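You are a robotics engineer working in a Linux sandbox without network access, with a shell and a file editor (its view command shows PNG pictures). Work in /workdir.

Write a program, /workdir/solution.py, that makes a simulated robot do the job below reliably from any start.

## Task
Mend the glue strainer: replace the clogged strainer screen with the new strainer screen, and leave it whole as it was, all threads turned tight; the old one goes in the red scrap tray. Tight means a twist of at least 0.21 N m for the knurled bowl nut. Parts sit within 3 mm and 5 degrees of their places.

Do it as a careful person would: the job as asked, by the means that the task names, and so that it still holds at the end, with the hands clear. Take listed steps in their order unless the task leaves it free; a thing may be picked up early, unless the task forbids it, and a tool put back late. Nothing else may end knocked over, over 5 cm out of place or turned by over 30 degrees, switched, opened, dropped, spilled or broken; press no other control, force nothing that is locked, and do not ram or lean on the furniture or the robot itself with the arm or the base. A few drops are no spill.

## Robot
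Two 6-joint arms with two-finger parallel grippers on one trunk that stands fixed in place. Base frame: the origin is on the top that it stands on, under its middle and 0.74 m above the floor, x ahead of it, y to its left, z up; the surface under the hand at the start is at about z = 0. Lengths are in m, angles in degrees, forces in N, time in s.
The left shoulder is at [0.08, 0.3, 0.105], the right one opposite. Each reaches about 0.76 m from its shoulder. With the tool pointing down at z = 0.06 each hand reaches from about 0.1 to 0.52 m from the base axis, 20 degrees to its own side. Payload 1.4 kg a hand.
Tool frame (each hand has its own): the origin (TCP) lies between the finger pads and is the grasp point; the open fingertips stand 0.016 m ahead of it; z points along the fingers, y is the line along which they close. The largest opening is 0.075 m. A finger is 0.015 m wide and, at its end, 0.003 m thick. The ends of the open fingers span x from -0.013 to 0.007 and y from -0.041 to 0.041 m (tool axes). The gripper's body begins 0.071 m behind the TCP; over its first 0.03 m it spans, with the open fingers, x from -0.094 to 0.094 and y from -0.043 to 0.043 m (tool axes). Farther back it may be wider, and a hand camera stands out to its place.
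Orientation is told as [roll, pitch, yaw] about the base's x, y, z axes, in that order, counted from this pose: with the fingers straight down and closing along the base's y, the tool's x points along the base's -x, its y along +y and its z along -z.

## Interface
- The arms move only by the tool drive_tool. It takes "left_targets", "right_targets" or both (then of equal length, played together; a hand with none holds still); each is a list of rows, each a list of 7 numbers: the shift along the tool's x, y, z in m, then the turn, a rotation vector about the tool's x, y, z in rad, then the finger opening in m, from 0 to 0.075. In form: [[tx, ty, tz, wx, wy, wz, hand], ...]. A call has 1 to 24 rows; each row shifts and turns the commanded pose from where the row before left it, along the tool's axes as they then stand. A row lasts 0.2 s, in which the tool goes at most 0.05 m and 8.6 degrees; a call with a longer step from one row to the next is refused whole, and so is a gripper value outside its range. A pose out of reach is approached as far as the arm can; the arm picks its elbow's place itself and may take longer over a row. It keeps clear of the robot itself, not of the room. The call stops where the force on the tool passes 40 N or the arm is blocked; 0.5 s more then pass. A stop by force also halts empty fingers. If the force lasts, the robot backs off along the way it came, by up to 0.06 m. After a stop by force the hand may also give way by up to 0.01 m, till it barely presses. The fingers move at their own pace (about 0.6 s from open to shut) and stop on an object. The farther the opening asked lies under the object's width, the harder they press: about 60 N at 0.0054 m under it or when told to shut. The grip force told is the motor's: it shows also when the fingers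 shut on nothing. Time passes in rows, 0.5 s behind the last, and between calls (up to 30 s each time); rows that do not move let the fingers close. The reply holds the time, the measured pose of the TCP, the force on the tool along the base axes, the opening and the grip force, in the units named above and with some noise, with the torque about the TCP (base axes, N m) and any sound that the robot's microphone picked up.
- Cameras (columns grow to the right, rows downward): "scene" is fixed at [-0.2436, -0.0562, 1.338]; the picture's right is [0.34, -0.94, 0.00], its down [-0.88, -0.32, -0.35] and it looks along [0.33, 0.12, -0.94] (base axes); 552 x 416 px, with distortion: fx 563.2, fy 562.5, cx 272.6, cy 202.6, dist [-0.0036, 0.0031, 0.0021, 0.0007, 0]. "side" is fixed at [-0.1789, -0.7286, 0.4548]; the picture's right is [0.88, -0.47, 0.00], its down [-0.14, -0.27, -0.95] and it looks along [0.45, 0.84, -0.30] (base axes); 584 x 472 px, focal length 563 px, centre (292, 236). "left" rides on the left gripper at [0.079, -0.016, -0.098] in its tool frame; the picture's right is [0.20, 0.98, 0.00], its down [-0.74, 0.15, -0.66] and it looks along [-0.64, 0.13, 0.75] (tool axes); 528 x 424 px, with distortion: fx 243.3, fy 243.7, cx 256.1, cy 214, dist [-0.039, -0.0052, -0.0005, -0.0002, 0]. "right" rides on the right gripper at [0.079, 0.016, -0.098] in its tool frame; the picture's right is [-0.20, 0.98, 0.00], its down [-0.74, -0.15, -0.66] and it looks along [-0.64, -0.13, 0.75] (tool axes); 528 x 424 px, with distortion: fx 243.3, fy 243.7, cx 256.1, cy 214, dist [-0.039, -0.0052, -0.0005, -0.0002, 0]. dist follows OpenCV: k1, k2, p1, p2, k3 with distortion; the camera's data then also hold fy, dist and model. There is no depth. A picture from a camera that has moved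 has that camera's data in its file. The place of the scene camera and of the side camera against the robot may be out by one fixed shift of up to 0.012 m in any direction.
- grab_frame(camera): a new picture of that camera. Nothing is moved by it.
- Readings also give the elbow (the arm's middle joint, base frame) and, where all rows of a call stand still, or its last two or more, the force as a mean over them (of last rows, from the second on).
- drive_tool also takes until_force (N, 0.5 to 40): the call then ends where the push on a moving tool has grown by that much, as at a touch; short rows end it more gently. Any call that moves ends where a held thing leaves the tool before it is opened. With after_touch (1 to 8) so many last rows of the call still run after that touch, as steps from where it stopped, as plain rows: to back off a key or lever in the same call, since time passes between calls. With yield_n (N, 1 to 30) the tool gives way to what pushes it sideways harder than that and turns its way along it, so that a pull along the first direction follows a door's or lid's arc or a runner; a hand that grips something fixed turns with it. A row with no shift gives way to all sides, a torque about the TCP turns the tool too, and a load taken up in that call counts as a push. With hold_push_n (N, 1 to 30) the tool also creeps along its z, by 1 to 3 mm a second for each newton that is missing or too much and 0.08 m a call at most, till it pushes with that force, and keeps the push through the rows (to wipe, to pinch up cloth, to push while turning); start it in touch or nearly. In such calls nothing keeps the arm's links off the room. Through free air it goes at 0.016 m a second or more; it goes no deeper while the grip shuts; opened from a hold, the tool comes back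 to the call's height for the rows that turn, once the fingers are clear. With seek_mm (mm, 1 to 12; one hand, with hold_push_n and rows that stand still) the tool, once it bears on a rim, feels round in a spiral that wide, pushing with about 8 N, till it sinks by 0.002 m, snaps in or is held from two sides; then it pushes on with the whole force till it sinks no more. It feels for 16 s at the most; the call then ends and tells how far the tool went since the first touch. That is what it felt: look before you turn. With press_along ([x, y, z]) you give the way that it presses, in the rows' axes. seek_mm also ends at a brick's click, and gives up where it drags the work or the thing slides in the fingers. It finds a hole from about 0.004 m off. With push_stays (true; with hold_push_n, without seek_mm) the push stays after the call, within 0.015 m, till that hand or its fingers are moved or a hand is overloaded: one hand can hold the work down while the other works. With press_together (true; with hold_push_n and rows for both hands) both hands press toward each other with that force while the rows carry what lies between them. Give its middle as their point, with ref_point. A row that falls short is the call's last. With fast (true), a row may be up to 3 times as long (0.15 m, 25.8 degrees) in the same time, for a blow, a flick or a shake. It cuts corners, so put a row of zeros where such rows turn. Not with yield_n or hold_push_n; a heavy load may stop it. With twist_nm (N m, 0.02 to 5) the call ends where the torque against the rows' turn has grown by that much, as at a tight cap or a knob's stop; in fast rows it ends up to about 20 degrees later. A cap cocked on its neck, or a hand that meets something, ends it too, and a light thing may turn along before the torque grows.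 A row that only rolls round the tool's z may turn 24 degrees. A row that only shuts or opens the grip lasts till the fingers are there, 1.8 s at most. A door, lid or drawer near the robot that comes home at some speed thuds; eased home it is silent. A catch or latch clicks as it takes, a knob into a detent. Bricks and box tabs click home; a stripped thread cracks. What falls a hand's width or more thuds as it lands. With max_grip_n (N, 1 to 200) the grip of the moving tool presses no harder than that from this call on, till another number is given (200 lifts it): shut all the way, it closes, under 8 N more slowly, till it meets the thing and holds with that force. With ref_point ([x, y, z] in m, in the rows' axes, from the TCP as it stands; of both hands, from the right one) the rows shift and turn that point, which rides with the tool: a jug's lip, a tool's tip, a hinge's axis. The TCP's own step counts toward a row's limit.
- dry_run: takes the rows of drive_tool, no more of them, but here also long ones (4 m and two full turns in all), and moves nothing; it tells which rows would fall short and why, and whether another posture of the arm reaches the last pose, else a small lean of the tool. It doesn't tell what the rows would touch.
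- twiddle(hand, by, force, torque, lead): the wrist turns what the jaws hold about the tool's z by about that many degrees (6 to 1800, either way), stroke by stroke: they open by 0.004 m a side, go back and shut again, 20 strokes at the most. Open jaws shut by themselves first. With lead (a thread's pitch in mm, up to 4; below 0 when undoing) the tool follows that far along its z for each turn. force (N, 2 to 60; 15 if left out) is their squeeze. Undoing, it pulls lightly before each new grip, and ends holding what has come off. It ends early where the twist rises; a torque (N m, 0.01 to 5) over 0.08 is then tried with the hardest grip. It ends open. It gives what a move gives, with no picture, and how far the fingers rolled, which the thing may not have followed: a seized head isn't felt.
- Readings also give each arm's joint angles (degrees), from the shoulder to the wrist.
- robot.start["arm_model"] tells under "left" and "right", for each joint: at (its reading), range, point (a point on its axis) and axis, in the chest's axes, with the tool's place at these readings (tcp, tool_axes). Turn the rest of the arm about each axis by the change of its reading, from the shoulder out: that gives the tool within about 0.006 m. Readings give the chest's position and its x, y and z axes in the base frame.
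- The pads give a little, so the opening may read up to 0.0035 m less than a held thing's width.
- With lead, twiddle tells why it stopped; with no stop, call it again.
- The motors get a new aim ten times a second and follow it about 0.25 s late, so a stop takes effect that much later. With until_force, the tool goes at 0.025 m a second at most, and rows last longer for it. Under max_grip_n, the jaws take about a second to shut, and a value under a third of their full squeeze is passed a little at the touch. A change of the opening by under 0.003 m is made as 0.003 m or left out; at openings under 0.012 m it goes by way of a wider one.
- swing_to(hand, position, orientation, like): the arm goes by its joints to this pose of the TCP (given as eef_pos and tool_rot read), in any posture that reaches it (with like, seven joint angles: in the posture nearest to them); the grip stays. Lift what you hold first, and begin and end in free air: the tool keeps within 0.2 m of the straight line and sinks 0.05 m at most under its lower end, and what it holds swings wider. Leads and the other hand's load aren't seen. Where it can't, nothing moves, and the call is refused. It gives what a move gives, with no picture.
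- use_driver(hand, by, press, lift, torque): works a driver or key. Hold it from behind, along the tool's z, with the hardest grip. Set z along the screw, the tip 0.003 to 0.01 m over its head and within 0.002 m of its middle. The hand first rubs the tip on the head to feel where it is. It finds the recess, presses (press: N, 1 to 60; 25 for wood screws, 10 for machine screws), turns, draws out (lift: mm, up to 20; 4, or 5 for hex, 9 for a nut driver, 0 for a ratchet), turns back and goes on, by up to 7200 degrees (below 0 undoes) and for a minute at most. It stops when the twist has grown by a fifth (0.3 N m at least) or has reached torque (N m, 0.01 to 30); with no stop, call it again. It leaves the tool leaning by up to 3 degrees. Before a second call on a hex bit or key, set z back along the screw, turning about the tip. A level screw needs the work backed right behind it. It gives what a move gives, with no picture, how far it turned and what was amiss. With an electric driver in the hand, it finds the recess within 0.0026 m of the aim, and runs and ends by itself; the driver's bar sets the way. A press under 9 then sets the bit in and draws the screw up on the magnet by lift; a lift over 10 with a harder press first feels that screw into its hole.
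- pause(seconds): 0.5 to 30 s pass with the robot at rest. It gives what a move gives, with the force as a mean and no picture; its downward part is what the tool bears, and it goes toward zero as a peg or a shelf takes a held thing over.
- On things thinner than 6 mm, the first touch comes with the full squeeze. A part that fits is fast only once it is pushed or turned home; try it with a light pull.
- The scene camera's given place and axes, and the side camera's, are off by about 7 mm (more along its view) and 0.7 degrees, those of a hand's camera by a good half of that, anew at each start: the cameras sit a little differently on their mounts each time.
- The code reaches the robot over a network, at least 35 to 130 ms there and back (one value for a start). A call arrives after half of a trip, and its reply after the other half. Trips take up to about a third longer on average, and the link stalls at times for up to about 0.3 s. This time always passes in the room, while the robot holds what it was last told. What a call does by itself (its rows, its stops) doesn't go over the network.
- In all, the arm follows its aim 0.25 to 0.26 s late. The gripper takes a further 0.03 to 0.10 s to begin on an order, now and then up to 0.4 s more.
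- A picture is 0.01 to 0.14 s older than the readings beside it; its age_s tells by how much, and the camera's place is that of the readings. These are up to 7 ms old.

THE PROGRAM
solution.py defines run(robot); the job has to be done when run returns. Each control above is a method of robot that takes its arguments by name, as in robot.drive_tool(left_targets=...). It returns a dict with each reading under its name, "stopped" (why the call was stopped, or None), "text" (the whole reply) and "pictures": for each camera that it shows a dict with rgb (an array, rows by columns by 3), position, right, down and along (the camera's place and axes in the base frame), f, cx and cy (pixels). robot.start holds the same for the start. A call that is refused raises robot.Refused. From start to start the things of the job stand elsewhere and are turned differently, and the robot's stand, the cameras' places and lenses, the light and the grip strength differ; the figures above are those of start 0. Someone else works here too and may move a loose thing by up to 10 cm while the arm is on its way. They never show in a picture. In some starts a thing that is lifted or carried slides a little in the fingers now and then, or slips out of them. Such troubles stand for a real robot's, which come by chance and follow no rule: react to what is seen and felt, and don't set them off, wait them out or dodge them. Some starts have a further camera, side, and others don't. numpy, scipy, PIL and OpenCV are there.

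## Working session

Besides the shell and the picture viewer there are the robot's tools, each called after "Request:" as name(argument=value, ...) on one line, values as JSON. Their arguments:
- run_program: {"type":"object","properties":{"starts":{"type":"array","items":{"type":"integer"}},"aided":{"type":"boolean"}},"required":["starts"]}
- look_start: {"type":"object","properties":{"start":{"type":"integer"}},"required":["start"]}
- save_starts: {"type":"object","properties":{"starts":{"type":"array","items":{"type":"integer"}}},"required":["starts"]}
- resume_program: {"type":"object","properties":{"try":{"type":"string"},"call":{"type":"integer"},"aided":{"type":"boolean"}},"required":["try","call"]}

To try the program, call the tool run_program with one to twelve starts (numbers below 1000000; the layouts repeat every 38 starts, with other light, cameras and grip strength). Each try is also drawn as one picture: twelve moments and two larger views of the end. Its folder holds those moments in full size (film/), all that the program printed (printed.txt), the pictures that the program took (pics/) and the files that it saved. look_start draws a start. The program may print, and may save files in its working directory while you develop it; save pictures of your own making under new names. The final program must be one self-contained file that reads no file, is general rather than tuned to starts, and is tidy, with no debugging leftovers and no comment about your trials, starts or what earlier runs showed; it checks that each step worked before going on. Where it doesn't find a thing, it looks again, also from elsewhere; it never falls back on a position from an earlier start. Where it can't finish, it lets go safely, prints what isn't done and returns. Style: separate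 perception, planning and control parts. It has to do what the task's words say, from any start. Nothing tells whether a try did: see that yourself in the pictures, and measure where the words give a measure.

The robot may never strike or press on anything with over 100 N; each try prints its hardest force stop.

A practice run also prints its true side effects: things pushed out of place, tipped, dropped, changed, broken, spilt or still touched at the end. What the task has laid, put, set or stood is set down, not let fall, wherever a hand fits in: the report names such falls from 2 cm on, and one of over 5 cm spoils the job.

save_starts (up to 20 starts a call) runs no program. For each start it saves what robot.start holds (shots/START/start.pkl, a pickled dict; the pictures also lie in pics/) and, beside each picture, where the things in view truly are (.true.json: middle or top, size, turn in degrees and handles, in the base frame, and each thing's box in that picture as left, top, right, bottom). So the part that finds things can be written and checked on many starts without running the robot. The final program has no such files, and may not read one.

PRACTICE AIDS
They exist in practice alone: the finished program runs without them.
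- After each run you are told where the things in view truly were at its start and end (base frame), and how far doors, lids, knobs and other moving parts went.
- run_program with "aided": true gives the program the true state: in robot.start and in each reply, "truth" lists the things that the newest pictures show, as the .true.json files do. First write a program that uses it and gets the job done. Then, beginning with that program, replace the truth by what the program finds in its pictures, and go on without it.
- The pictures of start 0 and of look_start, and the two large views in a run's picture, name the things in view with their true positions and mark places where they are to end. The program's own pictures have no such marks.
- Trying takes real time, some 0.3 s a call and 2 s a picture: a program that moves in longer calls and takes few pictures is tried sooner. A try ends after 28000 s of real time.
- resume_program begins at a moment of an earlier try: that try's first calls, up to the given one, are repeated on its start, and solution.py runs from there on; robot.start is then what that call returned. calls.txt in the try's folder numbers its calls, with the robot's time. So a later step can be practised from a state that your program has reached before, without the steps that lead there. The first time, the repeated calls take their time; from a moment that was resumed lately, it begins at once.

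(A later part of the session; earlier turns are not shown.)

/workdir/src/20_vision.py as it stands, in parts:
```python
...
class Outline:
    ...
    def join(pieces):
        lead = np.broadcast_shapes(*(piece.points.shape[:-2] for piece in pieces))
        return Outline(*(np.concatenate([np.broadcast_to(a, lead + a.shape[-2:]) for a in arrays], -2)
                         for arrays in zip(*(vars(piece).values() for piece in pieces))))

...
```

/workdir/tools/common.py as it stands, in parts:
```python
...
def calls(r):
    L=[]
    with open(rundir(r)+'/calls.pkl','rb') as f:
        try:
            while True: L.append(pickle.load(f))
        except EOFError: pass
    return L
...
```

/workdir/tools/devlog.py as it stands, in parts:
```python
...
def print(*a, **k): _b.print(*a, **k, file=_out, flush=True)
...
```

Request:
run_program(starts=[122,160,198], aided=false)

```text
start 122: the program ran to its end; ended at 754 s after 409 calls; force stops 0; side effects: none; picture: runs/033_start122/film.png
truly, at the start (base frame, m): new strainer screen middle [0.193, 0.104, 0.031], turned 127.0 degrees; blue screen retainer middle [0.12, 0.1, 0.11], turned -90.0 degrees; clear strainer bowl middle [0.12, 0.1, 0.083], turned -90.0 degrees; red sealing collar middle [0.12, 0.1, 0.128], turned -90.0 degrees; knurled bowl nut middle [0.12, 0.1, 0.142], turned -90.0 degrees; clogged strainer screen middle [0.12, 0.1, 0.073], turned -90.0 degrees; red scrap tray inside top [0.117, -0.098, 0.004], turned 83.0 degrees; leaflet middle [0.336, 0.032, 0.133], turned -88.0 degrees; red scrap tray middle [0.117, -0.098, 0.015], turned 83.0 degrees; ink cartridge middle [0.72, -0.05, 0.098], turned -90.0 degrees; ink cartridge middle [0.72, 0.0, 0.098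], turned -90.0 degrees
truly, at the end (base frame, m): new strainer screen middle [0.119, 0.1, 0.073], turned 75.0 degrees; blue screen retainer middle [0.121, 0.1, 0.11], turned -92.0 degrees; clear strainer bowl middle [0.12, 0.1, 0.083], turned -82.0 degrees; red sealing collar middle [0.12, 0.1, 0.128], turned -92.0 degrees; knurled bowl nut middle [0.12, 0.1, 0.142], turned 2.0 degrees; clogged strainer screen middle [0.118, -0.102, 0.035], turned -177.0 degrees; red scrap tray inside top [0.117, -0.098, 0.004], turned 83.0 degrees; red scrap tray middle [0.117, -0.098, 0.015], turned 83.0 degrees
Done: the strainer has its new screen and is tight; the old screen is in the tray.

start 160: the program ran to its end; ended at 796 s after 437 calls; force stops 0; side effects: none; picture: runs/033_start160/film.png
truly, at the start (base frame, m): new strainer screen middle [0.193, 0.104, 0.031], turned 127.0 degrees; blue screen retainer middle [0.12, 0.1, 0.11], turned -90.0 degrees; clear strainer bowl middle [0.12, 0.1, 0.083], turned -90.0 degrees; red sealing collar middle [0.12, 0.1, 0.128], turned -90.0 degrees; knurled bowl nut middle [0.12, 0.1, 0.142], turned -90.0 degrees; clogged strainer screen middle [0.12, 0.1, 0.073], turned -90.0 degrees; red scrap tray inside top [0.117, -0.098, 0.004], turned 83.0 degrees; leaflet middle [0.337, 0.034, 0.133], turned -88.0 degrees; red scrap tray middle [0.117, -0.098, 0.015], turned 83.0 degrees; ink cartridge middle [0.72, -0.05, 0.098], turned -90.0 degrees; ink cartridge middle [0.72, 0.0, 0.098], turned -90.0 degrees
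truly, at the end (base frame, m): new strainer screen middle [0.12, 0.1, 0.073], turned 80.0 degrees; blue screen retainer middle [0.12, 0.099, 0.11], turned -96.0 degrees; clear strainer bowl middle [0.12, 0.1, 0.083], turned -64.0 degrees; red sealing collar middle [0.12, 0.101, 0.129], turned -100.0 degrees; knurled bowl nut middle [0.12, 0.1, 0.142], turned 24.0 degrees; clogged strainer screen middle [0.114, -0.104, 0.035], turned -118.0 degrees; red scrap tray inside top [0.117, -0.098, 0.004], turned 83.0 degrees; red scrap tray middle [0.117, -0.098, 0.015], turned 83.0 degrees
Done: the strainer has its new screen and is tight; the old screen is in the tray.

start 198: the program ran to its end; ended at 761 s after 418 calls; force stops 0; side effects: none; picture: runs/033_start198/film.png
truly, at the start (base frame, m): new strainer screen middle [0.193, 0.104, 0.031], turned 127.0 degrees; blue screen retainer middle [0.12, 0.1, 0.11], turned -90.0 degrees; clear strainer bowl middle [0.12, 0.1, 0.083], turned -90.0 degrees; red sealing collar middle [0.12, 0.1, 0.128], turned -90.0 degrees; knurled bowl nut middle [0.12, 0.1, 0.142], turned -90.0 degrees; clogged strainer screen middle [0.12, 0.1, 0.073], turned -90.0 degrees; red scrap tray inside top [0.117, -0.098, 0.004], turned 83.0 degrees; leaflet middle [0.337, 0.033, 0.133], turned -88.0 degrees; red scrap tray middle [0.117, -0.098, 0.015], turned 83.0 degrees; ink cartridge middle [0.72, -0.05, 0.098], turned -90.0 degrees; ink cartridge middle [0.72, 0.0, 0.098], turned -90.0 degrees
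truly, at the end (base frame, m): new strainer screen middle [0.12, 0.1, 0.073], turned 88.0 degrees; blue screen retainer middle [0.12, 0.1, 0.11], turned -98.0 degrees; clear strainer bowl middle [0.12, 0.099, 0.083], turned -90.0 degrees; red sealing collar middle [0.12, 0.1, 0.129], turned -92.0 degrees; knurled bowl nut middle [0.12, 0.1, 0.142], turned 14.0 degrees; clogged strainer screen middle [0.116, -0.099, 0.035], turned -117.0 degrees; red scrap tray inside top [0.117, -0.098, 0.004], turned 83.0 degrees; red scrap tray middle [0.117, -0.098, 0.015], turned 83.0 degrees
Done: the strainer has its new screen and is tight; the old screen is in the tray.
```

View /workdir/runs/033_start198/film.png

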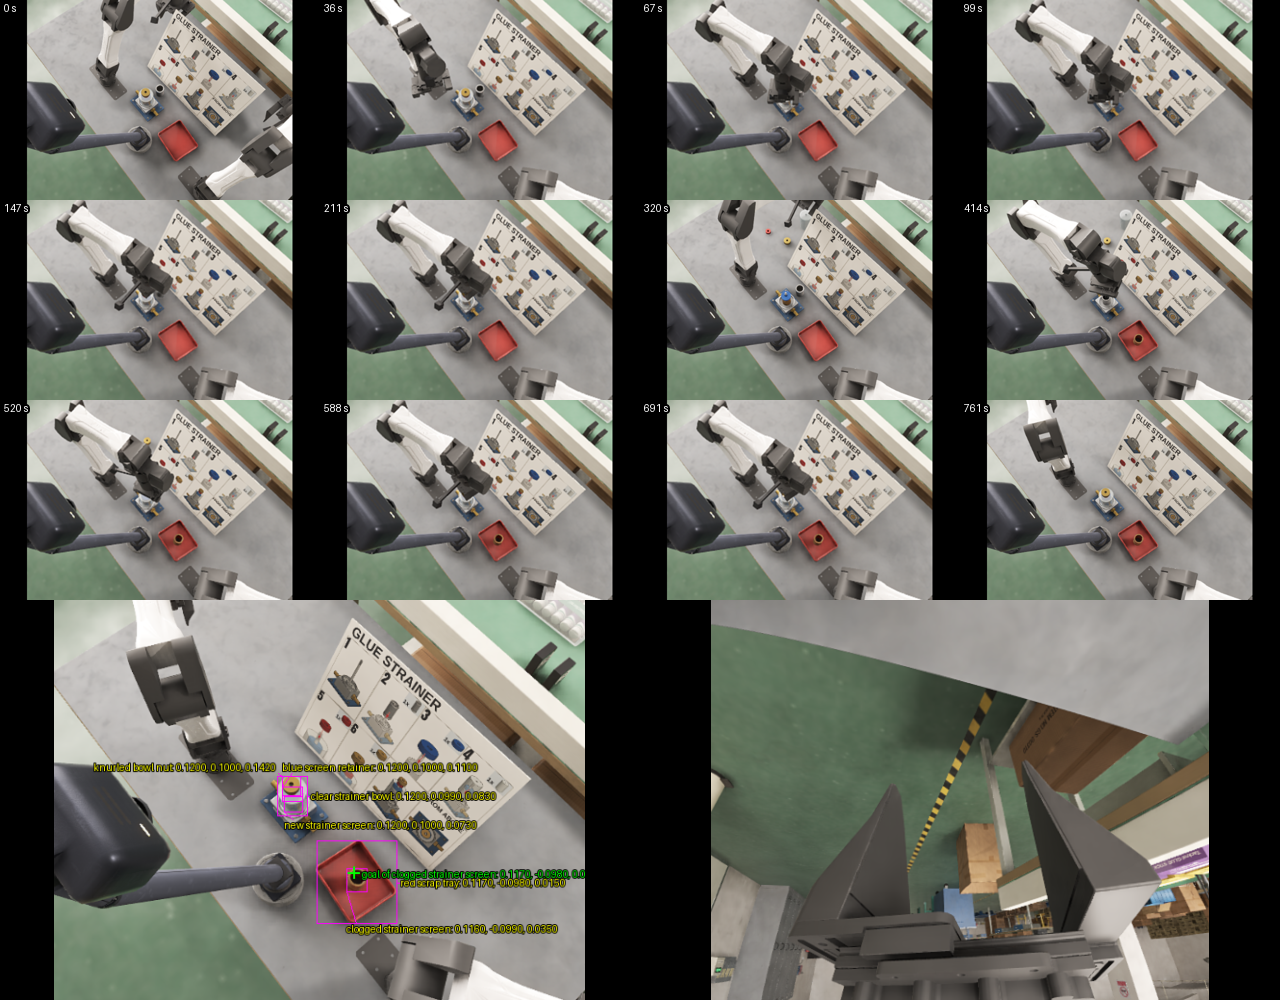

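Request:
run_program(starts=[128,129,130,131,132,133,134,135,136,137,138,139], aided=false)

```text
start 128: the program ran to its end; ended at 684 s after 370 calls; force stops 0; side effects: none; picture: runs/034_start128/film.png
truly, at the start (base frame, m): new strainer screen middle [0.196, -0.037, 0.031], turned -2.0 degrees; blue screen retainer middle [0.17, 0.1, 0.11], turned -90.0 degrees; clear strainer bowl middle [0.17, 0.1, 0.083], turned -90.0 degrees; red sealing collar middle [0.17, 0.1, 0.128], turned -90.0 degrees; knurled bowl nut middle [0.17, 0.1, 0.142], turned -90.0 degrees; clogged strainer screen middle [0.17, 0.1, 0.073], turned -90.0 degrees; red scrap tray inside top [0.2, -0.21, 0.004], turned -90.0 degrees; leaflet middle [0.46, 0.122, 0.133], turned -78.0 degrees; red scrap tray middle [0.2, -0.21, 0.015], turned -90.0 degrees; ink cartridge middle [0.77, -0.05, 0.098], turned -90.0 degrees
truly, at the end (base frame, m): new strainer screen middle [0.17, 0.1, 0.073], turned -5.0 degrees; blue screen retainer middle [0.17, 0.101, 0.11], turned -92.0 degrees; clear strainer bowl middle [0.171, 0.1, 0.083], turned -94.0 degrees; red sealing collar middle [0.17, 0.101, 0.129], turned -110.0 degrees; knurled bowl nut middle [0.17, 0.1, 0.142], turned -24.0 degrees; clogged strainer screen middle [0.199, -0.214, 0.035], turned -124.0 degrees; red scrap tray inside top [0.2, -0.21, 0.004], turned -90.0 degrees; red scrap tray middle [0.2, -0.21, 0.015], turned -90.0 degrees
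Done: the strainer has its new screen and is tight; the old screen is in the tray.

start 129: the program ran to its end; ended at 740 s after 402 calls; force stops 0; side effects: none; picture: runs/034_start129/film.png
truly, at the start (base frame, m): new strainer screen middle [0.072, 0.112, 0.031], turned -26.0 degrees; blue screen retainer middle [0.17, 0.15, 0.11], turned -90.0 degrees; clear strainer bowl middle [0.17, 0.15, 0.083], turned -90.0 degrees; red sealing collar middle [0.17, 0.15, 0.128], turned -90.0 degrees; knurled bowl nut middle [0.17, 0.15, 0.142], turned -90.0 degrees; clogged strainer screen middle [0.17, 0.15, 0.073], turned -90.0 degrees; red scrap tray inside top [0.163, -0.086, 0.004], turned -121.0 degrees; leaflet middle [0.41, 0.071, 0.133], turned -79.0 degrees; red scrap tray middle [0.163, -0.086, 0.015], turned -121.0 degrees
truly, at the end (base frame, m): new strainer screen middle [0.17, 0.149, 0.073], turned -13.0 degrees; blue screen retainer middle [0.17, 0.151, 0.11], turned -92.0 degrees; clear strainer bowl middle [0.171, 0.15, 0.083], turned -127.0 degrees; red sealing collar middle [0.17, 0.15, 0.129], turned -80.0 degrees; knurled bowl nut middle [0.17, 0.15, 0.142], turned -34.0 degrees; clogged strainer screen middle [0.162, -0.091, 0.035], turned -130.0 degrees; red scrap tray inside top [0.163, -0.086, 0.004], turned -121.0 degrees
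Done: the strainer has its new screen and is tight; the old screen is in the tray.

start 130: the program ran to its end; ended at 670 s after 371 calls; force stops 0; side effects: none; picture: runs/034_start130/film.png
truly, at the start (base frame, m): new strainer screen middle [0.097, 0.089, 0.031], turned 6.0 degrees; blue screen retainer middle [0.17, 0.15, 0.11], turned -90.0 degrees; clear strainer bowl middle [0.17, 0.15, 0.083], turned -90.0 degrees; red sealing collar middle [0.17, 0.15, 0.128], turned -90.0 degrees; knurled bowl nut middle [0.17, 0.15, 0.142], turned -90.0 degrees; clogged strainer screen middle [0.17, 0.15, 0.073], turned -90.0 degrees; red scrap tray inside top [0.2, -0.16, 0.004], turned -90.0 degrees; leaflet middle [0.476, 0.221, 0.133], turned -87.0 degrees; red scrap tray middle [0.2, -0.16, 0.015], turned -90.0 degrees
truly, at the end (base frame, m): new strainer screen middle [0.17, 0.15, 0.073], turned 109.0 degrees; blue screen retainer middle [0.17, 0.151, 0.11], turned -110.0 degrees; clear strainer bowl middle [0.171, 0.15, 0.083], turned -121.0 degrees; red sealing collar middle [0.17, 0.15, 0.129], turned -100.0 degrees; knurled bowl nut middle [0.17, 0.15, 0.142], turned 89.0 degrees; clogged strainer screen middle [0.201, -0.163, 0.035], turned -118.0 degrees; red scrap tray inside top [0.2, -0.16, 0.004], turned -90.0 degrees; red scrap tray middle [0.2, -0.16, 0.015], turned -90.0 degrees; leaflet middle [0.476, 0.221, 0.133], turned -87.0 degrees
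Done: the strainer has its new screen and is tight; the old screen is in the tray.

start 131: the program ran to its end; ended at 705 s after 361 calls; force stops 0; side effects: none; picture: runs/034_start131/film.png
truly, at the start (base frame, m): new strainer screen middle [0.079, -0.034, 0.031], turned -81.0 degrees; blue screen retainer middle [0.17, 0.05, 0.11], turned -90.0 degrees; clear strainer bowl middle [0.17, 0.05, 0.083], turned -90.0 degrees; red sealing collar middle [0.17, 0.05, 0.128], turned -90.0 degrees; knurled bowl nut middle [0.17, 0.05, 0.142], turned -90.0 degrees; clogged strainer screen middle [0.17, 0.05, 0.073], turned -90.0 degrees; red scrap tray inside top [0.208, -0.093, 0.004], turned 144.0 degrees; leaflet middle [0.473, -0.022, 0.133], turned -85.0 degrees; red scrap tray middle [0.208, -0.093, 0.015], turned 144.0 degrees; ink cartridge middle [0.77, -0.1, 0.098], turned -90.0 degrees; ink cartridge middle [0.77, -0.05, 0.098], turned -90.0 degrees
truly, at the end (base frame, m): new strainer screen middle [0.17, 0.05, 0.073], turned -26.0 degrees; blue screen retainer middle [0.17, 0.05, 0.11], turned -91.0 degrees; clear strainer bowl middle [0.17, 0.049, 0.083], turned -128.0 degrees; red sealing collar middle [0.17, 0.049, 0.129], turned -100.0 degrees; knurled bowl nut middle [0.17, 0.05, 0.142], turned -6.0 degrees; clogged strainer screen middle [0.209, -0.094, 0.035], turned -135.0 degrees; red scrap tray inside top [0.208, -0.093, 0.004], turned 144.0 degrees
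Done: the strainer has its new screen and is tight; the old screen is in the tray.

start 132: the program ran to its end; ended at 720 s after 399 calls; force stops 0; side effects: none; picture: runs/034_start132/film.png
truly, at the start (base frame, m): new strainer screen middle [0.199, -0.025, 0.031], turned -138.0 degrees; blue screen retainer middle [0.17, 0.15, 0.11], turned -90.0 degrees; clear strainer bowl middle [0.17, 0.15, 0.083], turned -90.0 degrees; red sealing collar middle [0.17, 0.15, 0.128], turned -90.0 degrees; knurled bowl nut middle [0.17, 0.15, 0.142], turned -90.0 degrees; clogged strainer screen middle [0.17, 0.15, 0.073], turned -90.0 degrees; red scrap tray inside top [0.2, -0.16, 0.004], turned -90.0 degrees; red scrap tray middle [0.2, -0.16, 0.015], turned -90.0 degrees; leaflet middle [0.399, 0.176, 0.133], turned -77.0 degrees
truly, at the end (base frame, m): new strainer screen middle [0.17, 0.15, 0.073], turned -96.0 degrees; blue screen retainer middle [0.17, 0.15, 0.11], turned -81.0 degrees; clear strainer bowl middle [0.17, 0.15, 0.083], turned -89.0 degrees; red sealing collar middle [0.171, 0.15, 0.129], turned -90.0 degrees; knurled bowl nut middle [0.17, 0.15, 0.142], turned 62.0 degrees; clogged strainer screen middle [0.198, -0.16, 0.035], turned -99.0 degrees; red scrap tray inside top [0.2, -0.16, 0.004], turned -90.0 degrees; red scrap tray middle [0.2, -0.16, 0.015], turned -90.0 degrees; leaflet middle [0.399, 0.176, 0.133], turned -77.0 degrees
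Done: the strainer has its new screen and is tight; the old screen is in the tray.

start 133: the program ran to its end; ended at 797 s after 436 calls; force stops 0; side effects: none; picture: runs/034_start133/film.png
truly, at the start (base frame, m): new strainer screen middle [0.106, 0.062, 0.031], turned 49.0 degrees; blue screen retainer middle [0.17, 0.15, 0.11], turned -90.0 degrees; clear strainer bowl middle [0.17, 0.15, 0.083], turned -90.0 degrees; red sealing collar middle [0.17, 0.15, 0.128], turned -90.0 degrees; knurled bowl nut middle [0.17, 0.15, 0.142], turned -90.0 degrees; clogged strainer screen middle [0.17, 0.15, 0.073], turned -90.0 degrees; red scrap tray inside top [0.2, -0.16, 0.004], turned -90.0 degrees; leaflet middle [0.431, 0.2, 0.133], turned -102.0 degrees; red scrap tray middle [0.2, -0.16, 0.015], turned -90.0 degrees
truly, at the end (base frame, m): new strainer screen middle [0.17, 0.15, 0.073], turned 86.0 degrees; blue screen retainer middle [0.17, 0.15, 0.11], turned -117.0 degrees; clear strainer bowl middle [0.17, 0.15, 0.083], turned -122.0 degrees; red sealing collar middle [0.17, 0.15, 0.129], turned -91.0 degrees; knurled bowl nut middle [0.17, 0.15, 0.142], turned -102.0 degrees; clogged strainer screen middle [0.2, -0.162, 0.035], turned -110.0 degrees; red scrap tray inside top [0.2, -0.16, 0.004], turned -90.0 degrees; red scrap tray middle [0.2, -0.16, 0.015], turned -90.0 degrees; leaflet middle [0.431, 0.2, 0.133], turned -102.0 degrees
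Done: the strainer has its new screen and is tight; the old screen is in the tray.

start 134: the program ran to its end; ended at 710 s after 377 calls; force stops 0; side effects: none; picture: runs/034_start134/film.png
truly, at the start (base frame, m): new strainer screen middle [0.099, -0.122, 0.031], turned -78.0 degrees; blue screen retainer middle [0.17, -0.05, 0.11], turned -90.0 degrees; clear strainer bowl middle [0.17, -0.05, 0.083], turned -90.0 degrees; red sealing collar middle [0.17, -0.05, 0.128], turned -90.0 degrees; knurled bowl nut middle [0.17, -0.05, 0.142], turned -90.0 degrees; clogged strainer screen middle [0.17, -0.05, 0.073], turned -90.0 degrees; red scrap tray inside top [0.2, -0.36, 0.004], turned -90.0 degrees; red scrap tray middle [0.2, -0.36, 0.015], turned -90.0 degrees; leaflet middle [0.359, -0.004, 0.133], turned -78.0 degrees; ink cartridge middle [0.77, -0.2, 0.098], turned -90.0 degrees; ink cartridge middle [0.77, -0.15, 0.098], turned -90.0 degrees
truly, at the end (base frame, m): new strainer screen middle [0.169, -0.05, 0.073], turned -37.0 degrees; blue screen retainer middle [0.17, -0.05, 0.11], turned -100.0 degrees; clear strainer bowl middle [0.17, -0.05, 0.083], turned -90.0 degrees; red sealing collar middle [0.17, -0.051, 0.129], turned -102.0 degrees; knurled bowl nut middle [0.17, -0.05, 0.142], turned 41.0 degrees; clogged strainer screen middle [0.197, -0.362, 0.035], turned 141.0 degrees; red scrap tray inside top [0.2, -0.36, 0.004], turned -90.0 degrees; red scrap tray middle [0.2, -0.36, 0.015], turned -90.0 degrees
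Done: the strainer has its new screen and is tight; the old screen is in the tray.

start 135: the program ran to its end; ended at 708 s after 389 calls; force stops 0; side effects: none; picture: runs/034_start135/film.png
truly, at the start (base frame, m): new strainer screen middle [0.033, 0.094, 0.031], turned -179.0 degrees; blue screen retainer middle [0.17, 0.15, 0.11], turned -90.0 degrees; clear strainer bowl middle [0.17, 0.15, 0.083], turned -90.0 degrees; red sealing collar middle [0.17, 0.15, 0.128], turned -90.0 degrees; knurled bowl nut middle [0.17, 0.15, 0.142], turned -90.0 degrees; clogged strainer screen middle [0.17, 0.15, 0.073], turned -90.0 degrees; red scrap tray inside top [0.2, -0.16, 0.004], turned -90.0 degrees; red scrap tray middle [0.2, -0.16, 0.015], turned -90.0 degrees; leaflet middle [0.398, 0.253, 0.133], turned -70.0 degrees
truly, at the end (base frame, m): new strainer screen middle [0.17, 0.15, 0.073], turned -54.0 degrees; blue screen retainer middle [0.17, 0.151, 0.11], turned -93.0 degrees; clear strainer bowl middle [0.17, 0.149, 0.083], turned -131.0 degrees; red sealing collar middle [0.17, 0.15, 0.129], turned -87.0 degrees; knurled bowl nut middle [0.17, 0.15, 0.142], turned -10.0 degrees; clogged strainer screen middle [0.198, -0.16, 0.035], turned -110.0 degrees; red scrap tray inside top [0.2, -0.16, 0.004], turned -90.0 degrees; leaflet middle [0.398, 0.253, 0.133], turned -70.0 degrees; red scrap tray middle [0.2, -0.16, 0.015], turned -90.0 degrees
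Done: the strainer has its new screen and is tight; the old screen is in the tray.

start 136: the program ran to its end; ended at 781 s after 421 calls; force stops 0; side effects: none; picture: runs/034_start136/film.png
truly, at the start (base frame, m): new strainer screen middle [-0.001, -0.134, 0.031], turned -94.0 degrees; blue screen retainer middle [0.12, 0.1, 0.11], turned -90.0 degrees; clear strainer bowl middle [0.12, 0.1, 0.083], turned -90.0 degrees; red sealing collar middle [0.12, 0.1, 0.128], turned -90.0 degrees; knurled bowl nut middle [0.12, 0.1, 0.142], turned -90.0 degrees; clogged strainer screen middle [0.12, 0.1, 0.073], turned -90.0 degrees; red scrap tray inside top [0.135, -0.086, 0.004], turned 102.0 degrees; leaflet middle [0.39, 0.03, 0.133], turned -75.0 degrees; red scrap tray middle [0.135, -0.086, 0.015], turned 102.0 degrees; ink cartridge middle [0.72, -0.05, 0.098], turned -90.0 degrees; ink cartridge middle [0.72, 0.0, 0.098], turned -90.0 degrees
truly, at the end (base frame, m): new strainer screen middle [0.12, 0.101, 0.073], turned -97.0 degrees; blue screen retainer middle [0.12, 0.1, 0.11], turned -90.0 degrees; clear strainer bowl middle [0.12, 0.1, 0.083], turned -90.0 degrees; red sealing collar middle [0.12, 0.1, 0.129], turned -90.0 degrees; knurled bowl nut middle [0.12, 0.1, 0.142], turned -11.0 degrees; clogged strainer screen middle [0.133, -0.09, 0.035], turned -165.0 degrees; red scrap tray inside top [0.135, -0.086, 0.004], turned 102.0 degrees
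Done: the strainer has its new screen and is tight; the old screen is in the tray.

start 137: the program ran to its end; ended at 717 s after 370 calls; force stops 0; side effects: none; picture: runs/034_start137/film.png
truly, at the start (base frame, m): new strainer screen middle [0.03, 0.132, 0.031], turned 6.0 degrees; blue screen retainer middle [0.17, 0.1, 0.11], turned -90.0 degrees; clear strainer bowl middle [0.17, 0.1, 0.083], turned -90.0 degrees; red sealing collar middle [0.17, 0.1, 0.128], turned -90.0 degrees; knurled bowl nut middle [0.17, 0.1, 0.142], turned -90.0 degrees; clogged strainer screen middle [0.17, 0.1, 0.073], turned -90.0 degrees; red scrap tray inside top [0.157, -0.107, 0.004], turned 89.0 degrees; leaflet middle [0.339, 0.239, 0.133], turned -93.0 degrees; red scrap tray middle [0.157, -0.107, 0.015], turned 89.0 degrees; ink cartridge middle [0.77, -0.05, 0.098], turned -90.0 degrees
truly, at the end (base frame, m): new strainer screen middle [0.17, 0.1, 0.073], turned 5.0 degrees; blue screen retainer middle [0.17, 0.1, 0.11], turned -89.0 degrees; clear strainer bowl middle [0.169, 0.1, 0.083], turned -88.0 degrees; red sealing collar middle [0.17, 0.1, 0.129], turned -92.0 degrees; knurled bowl nut middle [0.17, 0.1, 0.142], turned 0.0 degrees; clogged strainer screen middle [0.156, -0.107, 0.035], turned -66.0 degrees; red scrap tray inside top [0.157, -0.107, 0.004], turned 89.0 degrees; leaflet middle [0.339, 0.239, 0.133], turned -93.0 degrees; red scrap tray middle [0.157, -0.107, 0.015], turned 89.0 degrees
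Done: the strainer has its new screen and is tight; the old screen is in the tray.

start 138: the program ran to its end; ended at 653 s after 350 calls; force stops 0; side effects: none; picture: runs/034_start138/film.png
truly, at the start (base frame, m): new strainer screen middle [0.116, -0.011, 0.031], turned -160.0 degrees; blue screen retainer middle [0.17, 0.1, 0.11], turned -90.0 degrees; clear strainer bowl middle [0.17, 0.1, 0.083], turned -90.0 degrees; red sealing collar middle [0.17, 0.1, 0.128], turned -90.0 degrees; knurled bowl nut middle [0.17, 0.1, 0.142], turned -90.0 degrees; clogged strainer screen middle [0.17, 0.1, 0.073], turned -90.0 degrees; red scrap tray inside top [0.2, -0.21, 0.004], turned -90.0 degrees; leaflet middle [0.451, 0.068, 0.133], turned -105.0 degrees; red scrap tray middle [0.2, -0.21, 0.015], turned -90.0 degrees; ink cartridge middle [0.77, -0.05, 0.098], turned -90.0 degrees
truly, at the end (base frame, m): new strainer screen middle [0.17, 0.1, 0.073], turned -132.0 degrees; blue screen retainer middle [0.171, 0.1, 0.11], turned -91.0 degrees; clear strainer bowl middle [0.17, 0.1, 0.083], turned -133.0 degrees; red sealing collar middle [0.171, 0.1, 0.129], turned -93.0 degrees; knurled bowl nut middle [0.17, 0.1, 0.142], turned 7.0 degrees; clogged strainer screen middle [0.202, -0.221, 0.035], turned -123.0 degrees; red scrap tray inside top [0.2, -0.21, 0.004], turned -90.0 degrees; red scrap tray middle [0.2, -0.21, 0.015], turned -90.0 degrees
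Done: the strainer has its new screen and is tight; the old screen is in the tray.

start 139: the program ran to its end; ended at 710 s after 390 calls; force stops 0; side effects: none; picture: runs/034_start139/film.png
truly, at the start (base frame, m): new strainer screen middle [0.235, 0.096, 0.031], turned 87.0 degrees; blue screen retainer middle [0.17, 0.15, 0.11], turned -90.0 degrees; clear strainer bowl middle [0.17, 0.15, 0.083], turned -90.0 degrees; red sealing collar middle [0.17, 0.15, 0.128], turned -90.0 degrees; knurled bowl nut middle [0.17, 0.15, 0.142], turned -90.0 degrees; clogged strainer screen middle [0.17, 0.15, 0.073], turned -90.0 degrees; red scrap tray inside top [0.191, -0.04, 0.004], turned -104.0 degrees; leaflet middle [0.425, 0.089, 0.133], turned -78.0 degrees; red scrap tray middle [0.191, -0.04, 0.015], turned -104.0 degrees
truly, at the end (base frame, m): new strainer screen middle [0.17, 0.15, 0.073], turned 134.0 degrees; blue screen retainer middle [0.17, 0.151, 0.11], turned -79.0 degrees; clear strainer bowl middle [0.17, 0.149, 0.083], turned -88.0 degrees; red sealing collar middle [0.17, 0.151, 0.129], turned -89.0 degrees; knurled bowl nut middle [0.17, 0.15, 0.142], turned 50.0 degrees; clogged strainer screen middle [0.191, -0.042, 0.035], turned -104.0 degrees; red scrap tray inside top [0.191, -0.04, 0.004], turned -104.0 degrees
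Done: the strainer has its new screen and is tight; the old screen is in the tray.
```

Request:
run_program(starts=[140,141,142,143,144,145,146,147,148,149,150,151], aided=false)

```text
start 140: the program ran to its end; ended at 707 s after 372 calls; force stops 0; side effects: none; picture: runs/035_start140/film.png
truly, at the start (base frame, m): new strainer screen middle [0.151, 0.132, 0.031], turned -47.0 degrees; blue screen retainer middle [0.17, 0.05, 0.11], turned -90.0 degrees; clear strainer bowl middle [0.17, 0.05, 0.083], turned -90.0 degrees; red sealing collar middle [0.17, 0.05, 0.128], turned -90.0 degrees; knurled bowl nut middle [0.17, 0.05, 0.142], turned -90.0 degrees; clogged strainer screen middle [0.17, 0.05, 0.073], turned -90.0 degrees; red scrap tray inside top [0.197, -0.127, 0.004], turned 57.0 degrees; leaflet middle [0.463, -0.08, 0.133], turned -78.0 degrees; red scrap tray middle [0.197, -0.127, 0.015], turned 57.0 degrees; ink cartridge middle [0.77, -0.05, 0.098], turned -90.0 degrees
truly, at the end (base frame, m): new strainer screen middle [0.17, 0.05, 0.073], turned -90.0 degrees; blue screen retainer middle [0.17, 0.05, 0.11], turned -79.0 degrees; clear strainer bowl middle [0.17, 0.05, 0.083], turned -136.0 degrees; red sealing collar middle [0.17, 0.05, 0.129], turned -92.0 degrees; knurled bowl nut middle [0.17, 0.05, 0.142], turned -59.0 degrees; clogged strainer screen middle [0.198, -0.13, 0.035], turned -86.0 degrees; red scrap tray middle [0.197, -0.127, 0.015], turned 57.0 degrees
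Done: the strainer has its new screen and is tight; the old screen is in the tray.

start 141: the program ran to its end; ended at 741 s after 375 calls; force stops 0; side effects: none; picture: runs/035_start141/film.png
truly, at the start (base frame, m): new strainer screen middle [0.004, -0.119, 0.031], turned -18.0 degrees; blue screen retainer middle [0.17, -0.05, 0.11], turned -90.0 degrees; clear strainer bowl middle [0.17, -0.05, 0.083], turned -90.0 degrees; red sealing collar middle [0.17, -0.05, 0.128], turned -90.0 degrees; knurled bowl nut middle [0.17, -0.05, 0.142], turned -90.0 degrees; clogged strainer screen middle [0.17, -0.05, 0.073], turned -90.0 degrees; red scrap tray inside top [0.2, -0.36, 0.004], turned -90.0 degrees; red scrap tray middle [0.2, -0.36, 0.015], turned -90.0 degrees; leaflet middle [0.454, 0.013, 0.133], turned -82.0 degrees; ink cartridge middle [0.77, -0.2, 0.098], turned -90.0 degrees; ink cartridge middle [0.77, -0.15, 0.098], turned -90.0 degrees
truly, at the end (base frame, m): new strainer screen middle [0.17, -0.05, 0.073], turned -111.0 degrees; blue screen retainer middle [0.171, -0.05, 0.11], turned -92.0 degrees; clear strainer bowl middle [0.17, -0.05, 0.083], turned -84.0 degrees; red sealing collar middle [0.17, -0.05, 0.128], turned -69.0 degrees; knurled bowl nut middle [0.17, -0.05, 0.142], turned -78.0 degrees; clogged strainer screen middle [0.2, -0.362, 0.035], turned 141.0 degrees; red scrap tray middle [0.2, -0.36, 0.015], turned -90.0 degrees
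Done: the strainer has its new screen and is tight; the old screen is in the tray.

start 142: the program ran to its end; ended at 666 s after 385 calls; force stops 0; side effects: none; picture: runs/035_start142/film.png
truly, at the start (base frame, m): new strainer screen middle [0.188, 0.149, 0.031], turned 156.0 degrees; blue screen retainer middle [0.17, 0.05, 0.11], turned -90.0 degrees; clear strainer bowl middle [0.17, 0.05, 0.083], turned -90.0 degrees; red sealing collar middle [0.17, 0.05, 0.128], turned -90.0 degrees; knurled bowl nut middle [0.17, 0.05, 0.142], turned -90.0 degrees; clogged strainer screen middle [0.17, 0.05, 0.073], turned -90.0 degrees; red scrap tray inside top [0.178, -0.116, 0.004], turned -44.0 degrees; leaflet middle [0.48, -0.044, 0.133], turned -85.0 degrees; red scrap tray middle [0.178, -0.116, 0.015], turned -44.0 degrees; ink cartridge middle [0.77, -0.1, 0.098], turned -90.0 degrees; ink cartridge middle [0.77, -0.05, 0.098], turned -90.0 degrees
truly, at the end (base frame, m): new strainer screen middle [0.17, 0.05, 0.073], turned -160.0 degrees; blue screen retainer middle [0.17, 0.05, 0.11], turned -90.0 degrees; clear strainer bowl middle [0.17, 0.05, 0.083], turned -93.0 degrees; red sealing collar middle [0.17, 0.05, 0.129], turned -110.0 degrees; knurled bowl nut middle [0.375, -0.043, 0.015], turned 119.0 degrees; clogged strainer screen middle [0.178, -0.118, 0.035], turned -129.0 degrees; red scrap tray inside top [0.178, -0.116, 0.004], turned -44.0 degrees; red scrap tray middle [0.178, -0.116, 0.015], turned -44.0 degrees
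Stopped: there is no room to take the nut. Not done: the nut is not in its place; the nut has not been tightened

start 143: the program ran to its end; ended at 717 s after 372 calls; force stops 0; side effects: none; picture: runs/035_start143/film.png
truly, at the start (base frame, m): new strainer screen middle [0.06, -0.129, 0.031], turned 119.0 degrees; blue screen retainer middle [0.17, 0.05, 0.11], turned -90.0 degrees; clear strainer bowl middle [0.17, 0.05, 0.083], turned -90.0 degrees; red sealing collar middle [0.17, 0.05, 0.128], turned -90.0 degrees; knurled bowl nut middle [0.17, 0.05, 0.142], turned -90.0 degrees; clogged strainer screen middle [0.17, 0.05, 0.073], turned -90.0 degrees; red scrap tray inside top [0.197, -0.123, 0.004], turned 54.0 degrees; leaflet middle [0.456, 0.104, 0.133], turned -90.0 degrees; red scrap tray middle [0.197, -0.123, 0.015], turned 54.0 degrees; ink cartridge middle [0.77, -0.1, 0.098], turned -90.0 degrees; ink cartridge middle [0.77, -0.05, 0.098], turned -90.0 degrees
truly, at the end (base frame, m): new strainer screen middle [0.17, 0.05, 0.073], turned 163.0 degrees; blue screen retainer middle [0.17, 0.049, 0.11], turned -85.0 degrees; clear strainer bowl middle [0.17, 0.049, 0.083], turned -117.0 degrees; red sealing collar middle [0.17, 0.05, 0.129], turned -102.0 degrees; knurled bowl nut middle [0.17, 0.05, 0.142], turned -7.0 degrees; clogged strainer screen middle [0.199, -0.127, 0.035], turned -85.0 degrees; red scrap tray inside top [0.197, -0.123, 0.004], turned 54.0 degrees; red scrap tray middle [0.197, -0.123, 0.015], turned 54.0 degrees
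Done: the strainer has its new screen and is tight; the old screen is in the tray.

start 144: the program ran to its end; ended at 779 s after 410 calls; force stops 0; side effects: none; picture: runs/035_start144/film.png
truly, at the start (base frame, m): new strainer screen middle [0.168, 0.033, 0.031], turned 148.0 degrees; blue screen retainer middle [0.17, 0.15, 0.11], turned -90.0 degrees; clear strainer bowl middle [0.17, 0.15, 0.083], turned -90.0 degrees; red sealing collar middle [0.17, 0.15, 0.128], turned -90.0 degrees; knurled bowl nut middle [0.17, 0.15, 0.142], turned -90.0 degrees; clogged strainer screen middle [0.17, 0.15, 0.073], turned -90.0 degrees; red scrap tray inside top [0.2, -0.16, 0.004], turned -90.0 degrees; leaflet middle [0.453, 0.099, 0.133], turned -77.0 degrees; red scrap tray middle [0.2, -0.16, 0.015], turned -90.0 degrees
truly, at the end (base frame, m): new strainer screen middle [0.17, 0.15, 0.073], turned -168.0 degrees; blue screen retainer middle [0.17, 0.151, 0.11], turned -79.0 degrees; clear strainer bowl middle [0.17, 0.15, 0.083], turned -130.0 degrees; red sealing collar middle [0.169, 0.15, 0.129], turned -89.0 degrees; knurled bowl nut middle [0.17, 0.15, 0.142], turned -72.0 degrees; clogged strainer screen middle [0.199, -0.162, 0.035], turned -109.0 degrees; red scrap tray inside top [0.2, -0.16, 0.004], turned -90.0 degrees; red scrap tray middle [0.2, -0.16, 0.015], turned -90.0 degrees
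Done: the strainer has its new screen and is tight; the old screen is in the tray.

start 145: the program ran to its end; ended at 732 s after 404 calls; force stops 0; side effects: none; picture: runs/035_start145/film.png
truly, at the start (base frame, m): new strainer screen middle [0.031, -0.112, 0.031], turned 20.0 degrees; blue screen retainer middle [0.17, 0.15, 0.11], turned -90.0 degrees; clear strainer bowl middle [0.17, 0.15, 0.083], turned -90.0 degrees; red sealing collar middle [0.17, 0.15, 0.128], turned -90.0 degrees; knurled bowl nut middle [0.17, 0.15, 0.142], turned -90.0 degrees; clogged strainer screen middle [0.17, 0.15, 0.073], turned -90.0 degrees; red scrap tray inside top [0.171, -0.075, 0.004], turned -86.0 degrees; leaflet middle [0.368, 0.17, 0.133], turned -95.0 degrees; red scrap tray middle [0.171, -0.075, 0.015], turned -86.0 degrees
truly, at the end (base frame, m): new strainer screen middle [0.17, 0.15, 0.073], turned 124.0 degrees; blue screen retainer middle [0.17, 0.151, 0.11], turned -92.0 degrees; clear strainer bowl middle [0.17, 0.149, 0.083], turned -124.0 degrees; red sealing collar middle [0.171, 0.15, 0.129], turned -91.0 degrees; knurled bowl nut middle [0.17, 0.15, 0.142], turned -19.0 degrees; clogged strainer screen middle [0.171, -0.079, 0.035], turned -121.0 degrees; red scrap tray inside top [0.171, -0.075, 0.004], turned -86.0 degrees; leaflet middle [0.368, 0.17, 0.133], turned -95.0 degrees
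Done: the strainer has its new screen and is tight; the old screen is in the tray.

start 146: the program ran to its end; ended at 826 s after 432 calls; force stops 0; side effects: none; picture: runs/035_start146/film.png
truly, at the start (base frame, m): new strainer screen middle [0.218, 0.177, 0.031], turned -31.0 degrees; blue screen retainer middle [0.17, 0.1, 0.11], turned -90.0 degrees; clear strainer bowl middle [0.17, 0.1, 0.083], turned -90.0 degrees; red sealing collar middle [0.17, 0.1, 0.128], turned -90.0 degrees; knurled bowl nut middle [0.17, 0.1, 0.142], turned -90.0 degrees; clogged strainer screen middle [0.17, 0.1, 0.073], turned -90.0 degrees; red scrap tray inside top [0.2, -0.21, 0.004], turned -90.0 degrees; red scrap tray middle [0.2, -0.21, 0.015], turned -90.0 degrees; leaflet middle [0.446, -0.003, 0.133], turned -103.0 degrees; ink cartridge middle [0.77, -0.05, 0.098], turned -90.0 degrees
truly, at the end (base frame, m): new strainer screen middle [0.17, 0.1, 0.073], turned -114.0 degrees; blue screen retainer middle [0.171, 0.1, 0.11], turned -20.0 degrees; clear strainer bowl middle [0.171, 0.1, 0.083], turned -169.0 degrees; red sealing collar middle [0.17, 0.1, 0.128], turned -89.0 degrees; knurled bowl nut middle [0.17, 0.1, 0.142], turned -11.0 degrees; clogged strainer screen middle [0.183, -0.215, 0.035], turned -126.0 degrees; red scrap tray inside top [0.2, -0.21, 0.004], turned -90.0 degrees; red scrap tray middle [0.2, -0.21, 0.015], turned -90.0 degrees
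Done: the strainer has its new screen and is tight; the old screen is in the tray.

start 147: the program ran to its end; ended at 714 s after 381 calls; force stops 0; side effects: none; picture: runs/035_start147/film.png
truly, at the start (base frame, m): new strainer screen middle [0.18, 0.018, 0.031], turned -72.0 degrees; blue screen retainer middle [0.17, 0.15, 0.11], turned -90.0 degrees; clear strainer bowl middle [0.17, 0.15, 0.083], turned -90.0 degrees; red sealing collar middle [0.17, 0.15, 0.128], turned -90.0 degrees; knurled bowl nut middle [0.17, 0.15, 0.142], turned -90.0 degrees; clogged strainer screen middle [0.17, 0.15, 0.073], turned -90.0 degrees; red scrap tray inside top [0.2, -0.16, 0.004], turned -90.0 degrees; leaflet middle [0.42, 0.179, 0.133], turned -96.0 degrees; red scrap tray middle [0.2, -0.16, 0.015], turned -90.0 degrees
truly, at the end (base frame, m): new strainer screen middle [0.17, 0.15, 0.073], turned -39.0 degrees; blue screen retainer middle [0.17, 0.15, 0.11], turned -90.0 degrees; clear strainer bowl middle [0.17, 0.15, 0.083], turned -89.0 degrees; red sealing collar middle [0.17, 0.15, 0.129], turned -88.0 degrees; knurled bowl nut middle [0.17, 0.15, 0.142], turned -20.0 degrees; clogged strainer screen middle [0.201, -0.162, 0.035], turned -109.0 degrees; red scrap tray inside top [0.2, -0.16, 0.004], turned -90.0 degrees; red scrap tray middle [0.2, -0.16, 0.015], turned -90.0 degrees; leaflet middle [0.42, 0.179, 0.133], turned -96.0 degrees
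Done: the strainer has its new screen and is tight; the old screen is in the tray.

start 148: the program ran to its end; ended at 722 s after 372 calls; force stops 0; side effects: none; picture: runs/035_start148/film.png
truly, at the start (base frame, m): new strainer screen middle [0.189, 0.047, 0.031], turned -144.0 degrees; blue screen retainer middle [0.17, -0.05, 0.11], turned -90.0 degrees; clear strainer bowl middle [0.17, -0.05, 0.083], turned -90.0 degrees; red sealing collar middle [0.17, -0.05, 0.128], turned -90.0 degrees; knurled bowl nut middle [0.17, -0.05, 0.142], turned -90.0 degrees; clogged strainer screen middle [0.17, -0.05, 0.073], turned -90.0 degrees; red scrap tray inside top [0.2, -0.36, 0.004], turned -90.0 degrees; red scrap tray middle [0.2, -0.36, 0.015], turned -90.0 degrees; leaflet middle [0.463, -0.12, 0.133], turned -82.0 degrees
truly, at the end (base frame, m): new strainer screen middle [0.17, -0.05, 0.073], turned -128.0 degrees; blue screen retainer middle [0.171, -0.05, 0.11], turned -89.0 degrees; clear strainer bowl middle [0.17, -0.051, 0.083], turned -85.0 degrees; red sealing collar middle [0.17, -0.051, 0.128], turned -68.0 degrees; knurled bowl nut middle [0.17, -0.05, 0.142], turned -8.0 degrees; clogged strainer screen middle [0.199, -0.362, 0.035], turned 139.0 degrees; red scrap tray inside top [0.2, -0.36, 0.004], turned -90.0 degrees; red scrap tray middle [0.2, -0.36, 0.015], turned -90.0 degrees
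Done: the strainer has its new screen and is tight; the old screen is in the tray.

start 149: the program ran to its end; ended at 718 s after 399 calls; force stops 0; side effects: none; picture: runs/035_start149/film.png
truly, at the start (base frame, m): new strainer screen middle [0.209, 0.092, 0.031], turned 23.0 degrees; blue screen retainer middle [0.12, 0.1, 0.11], turned -90.0 degrees; clear strainer bowl middle [0.12, 0.1, 0.083], turned -90.0 degrees; red sealing collar middle [0.12, 0.1, 0.128], turned -90.0 degrees; knurled bowl nut middle [0.12, 0.1, 0.142], turned -90.0 degrees; clogged strainer screen middle [0.12, 0.1, 0.073], turned -90.0 degrees; red scrap tray inside top [0.135, -0.094, 0.004], turned 178.0 degrees; leaflet middle [0.408, 0.05, 0.133], turned -84.0 degrees; red scrap tray middle [0.135, -0.094, 0.015], turned 178.0 degrees; ink cartridge middle [0.72, -0.05, 0.098], turned -90.0 degrees; ink cartridge middle [0.72, 0.0, 0.098], turned -90.0 degrees
truly, at the end (base frame, m): new strainer screen middle [0.12, 0.099, 0.073], turned 17.0 degrees; blue screen retainer middle [0.119, 0.1, 0.11], turned -95.0 degrees; clear strainer bowl middle [0.121, 0.1, 0.083], turned -79.0 degrees; red sealing collar middle [0.119, 0.1, 0.129], turned -92.0 degrees; knurled bowl nut middle [0.12, 0.1, 0.142], turned -26.0 degrees; clogged strainer screen middle [0.135, -0.098, 0.035], turned -126.0 degrees; red scrap tray inside top [0.135, -0.094, 0.004], turned 178.0 degrees; red scrap tray middle [0.135, -0.094, 0.015], turned 178.0 degrees
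Done: the strainer has its new screen and is tight; the old screen is in the tray.

start 150: the program ran to its end; ended at 720 s after 400 calls; force stops 0; side effects: none; picture: runs/035_start150/film.png
truly, at the start (base frame, m): new strainer screen middle [0.222, 0.069, 0.031], turned -132.0 degrees; blue screen retainer middle [0.17, 0.15, 0.11], turned -90.0 degrees; clear strainer bowl middle [0.17, 0.15, 0.083], turned -90.0 degrees; red sealing collar middle [0.17, 0.15, 0.128], turned -90.0 degrees; knurled bowl nut middle [0.17, 0.15, 0.142], turned -90.0 degrees; clogged strainer screen middle [0.17, 0.15, 0.073], turned -90.0 degrees; red scrap tray inside top [0.2, -0.16, 0.004], turned -90.0 degrees; leaflet middle [0.395, 0.159, 0.133], turned -98.0 degrees; red scrap tray middle [0.2, -0.16, 0.015], turned -90.0 degrees
truly, at the end (base frame, m): new strainer screen middle [0.17, 0.15, 0.073], turned -132.0 degrees; blue screen retainer middle [0.17, 0.151, 0.11], turned -89.0 degrees; clear strainer bowl middle [0.17, 0.15, 0.083], turned -130.0 degrees; red sealing collar middle [0.17, 0.15, 0.128], turned -90.0 degrees; knurled bowl nut middle [0.17, 0.15, 0.142], turned -38.0 degrees; clogged strainer screen middle [0.196, -0.159, 0.035], turned -109.0 degrees; red scrap tray inside top [0.2, -0.16, 0.004], turned -90.0 degrees; red scrap tray middle [0.2, -0.16, 0.015], turned -90.0 degrees; leaflet middle [0.395, 0.159, 0.133], turned -98.0 degrees
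Done: the strainer has its new screen and is tight; the old screen is in the tray.

start 151: the program ran to its end; ended at 733 s after 402 calls; force stops 0; side effects: strainer bowl is still touched; picture: runs/035_start151/film.png
truly, at the start (base frame, m): new strainer screen middle [0.033, -0.109, 0.031], turned 6.0 degrees; blue screen retainer middle [0.17, 0.15, 0.11], turned -90.0 degrees; clear strainer bowl middle [0.17, 0.15, 0.083], turned -90.0 degrees; red sealing collar middle [0.17, 0.15, 0.128], turned -90.0 degrees; knurled bowl nut middle [0.17, 0.15, 0.142], turned -90.0 degrees; clogged strainer screen middle [0.17, 0.15, 0.073], turned -90.0 degrees; red scrap tray inside top [0.2, -0.16, 0.004], turned -90.0 degrees; leaflet middle [0.4, 0.067, 0.133], turned -97.0 degrees; red scrap tray middle [0.2, -0.16, 0.015], turned -90.0 degrees
truly, at the end (base frame, m): new strainer screen middle [0.17, 0.15, 0.073], turned 107.0 degrees; blue screen retainer middle [0.169, 0.15, 0.11], turned -90.0 degrees; clear strainer bowl middle [0.114, -0.04, 0.045], turned -30.0 degrees; red sealing collar middle [0.324, 0.38, 0.005], turned -17.0 degrees; knurled bowl nut middle [0.162, -0.008, 0.009], turned 46.0 degrees; clogged strainer screen middle [0.201, -0.161, 0.035], turned -109.0 degrees; red scrap tray middle [0.2, -0.16, 0.015], turned -90.0 degrees; leaflet middle [0.4, 0.067, 0.133], turned -97.0 degrees
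Stopped: the bowl finds no level place to rest on. Not done: the bowl is not in its place; the collar is not in its place; the nut is not in its place; the nut has not been tightened
```

```bash
cd /workdir && cat > /tmp/pc.py <<'E'
import glob,os,sys
d=sys.argv[1]; lo=int(sys.argv[2])
pics=[os.path.basename(p) for p in sorted(glob.glob(f'/workdir/runs/{d}/pics/*.png'))]
pics=[p for p in pics if not p.startswith('000')]
g=[c for c in (l.split() for l in open(f'/workdir/runs/{d}/calls.txt')) if c[3]=='grab_frame']
print(' '.join(f'{p[:5]}@{c[0]}' for p,c in zip(pics,g) if int(c[0])>=lo))
E
python /tmp/pc.py 035_start142 240; python /tmp/pc.py 035_start151 230
```

```text
276_l@241 278_l@243 281_l@246 287_l@251 290_s@254 293_l@257 295_l@259 303_l@267 305_l@269 308_s@271 309_s@272 311_l@274 314_l@276 316_l@278 318_l@280 320_l@282 322_l@284 323_s@285 326_l@288 328_l@290 333_l@295 335_l@297 338_l@300 340_l@302 346_l@307 349_s@310 352_l@313 354_l@315 359_l@320 361_l@322 364_l@325 369_l@330 372_s@333 374_l@335 376_l@337 377_s@338 379_l@340 381_l@342 382_s@343 384_l@345 386_l@347 387_s@348 389_l@350 391_l@352 392_s@353 394_l@355 396_l@357 397_s@358 399_l@360 401_l@362 402_s@363 404_l@365 406_l@367 407_s@368 409_l@370 411_l@372 412_s@373 414_l@375 416_l@377 417_s@378 419_l@380 421_l@382 422_s@383
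265_s@230 268_l@233 270_l@235 279_l@243 281_l@245 283_s@247 284_s@248 286_l@250 289_l@252 291_l@254 293_l@256 295_l@258 298_l@261 299_s@262 303_l@266 305_l@268 310_l@273 313_l@275 318_l@280 319_s@281 322_l@284 324_l@286 329_l@291 331_l@293 336_l@298 338_l@300 344_l@305 347_l@308 349_l@310 354_l@315 363_l@323 371_l@331 380_l@339 388_l@347 397_l@356 407_l@365 415_l@373 424_l@381 432_l@389 441_l@397
```

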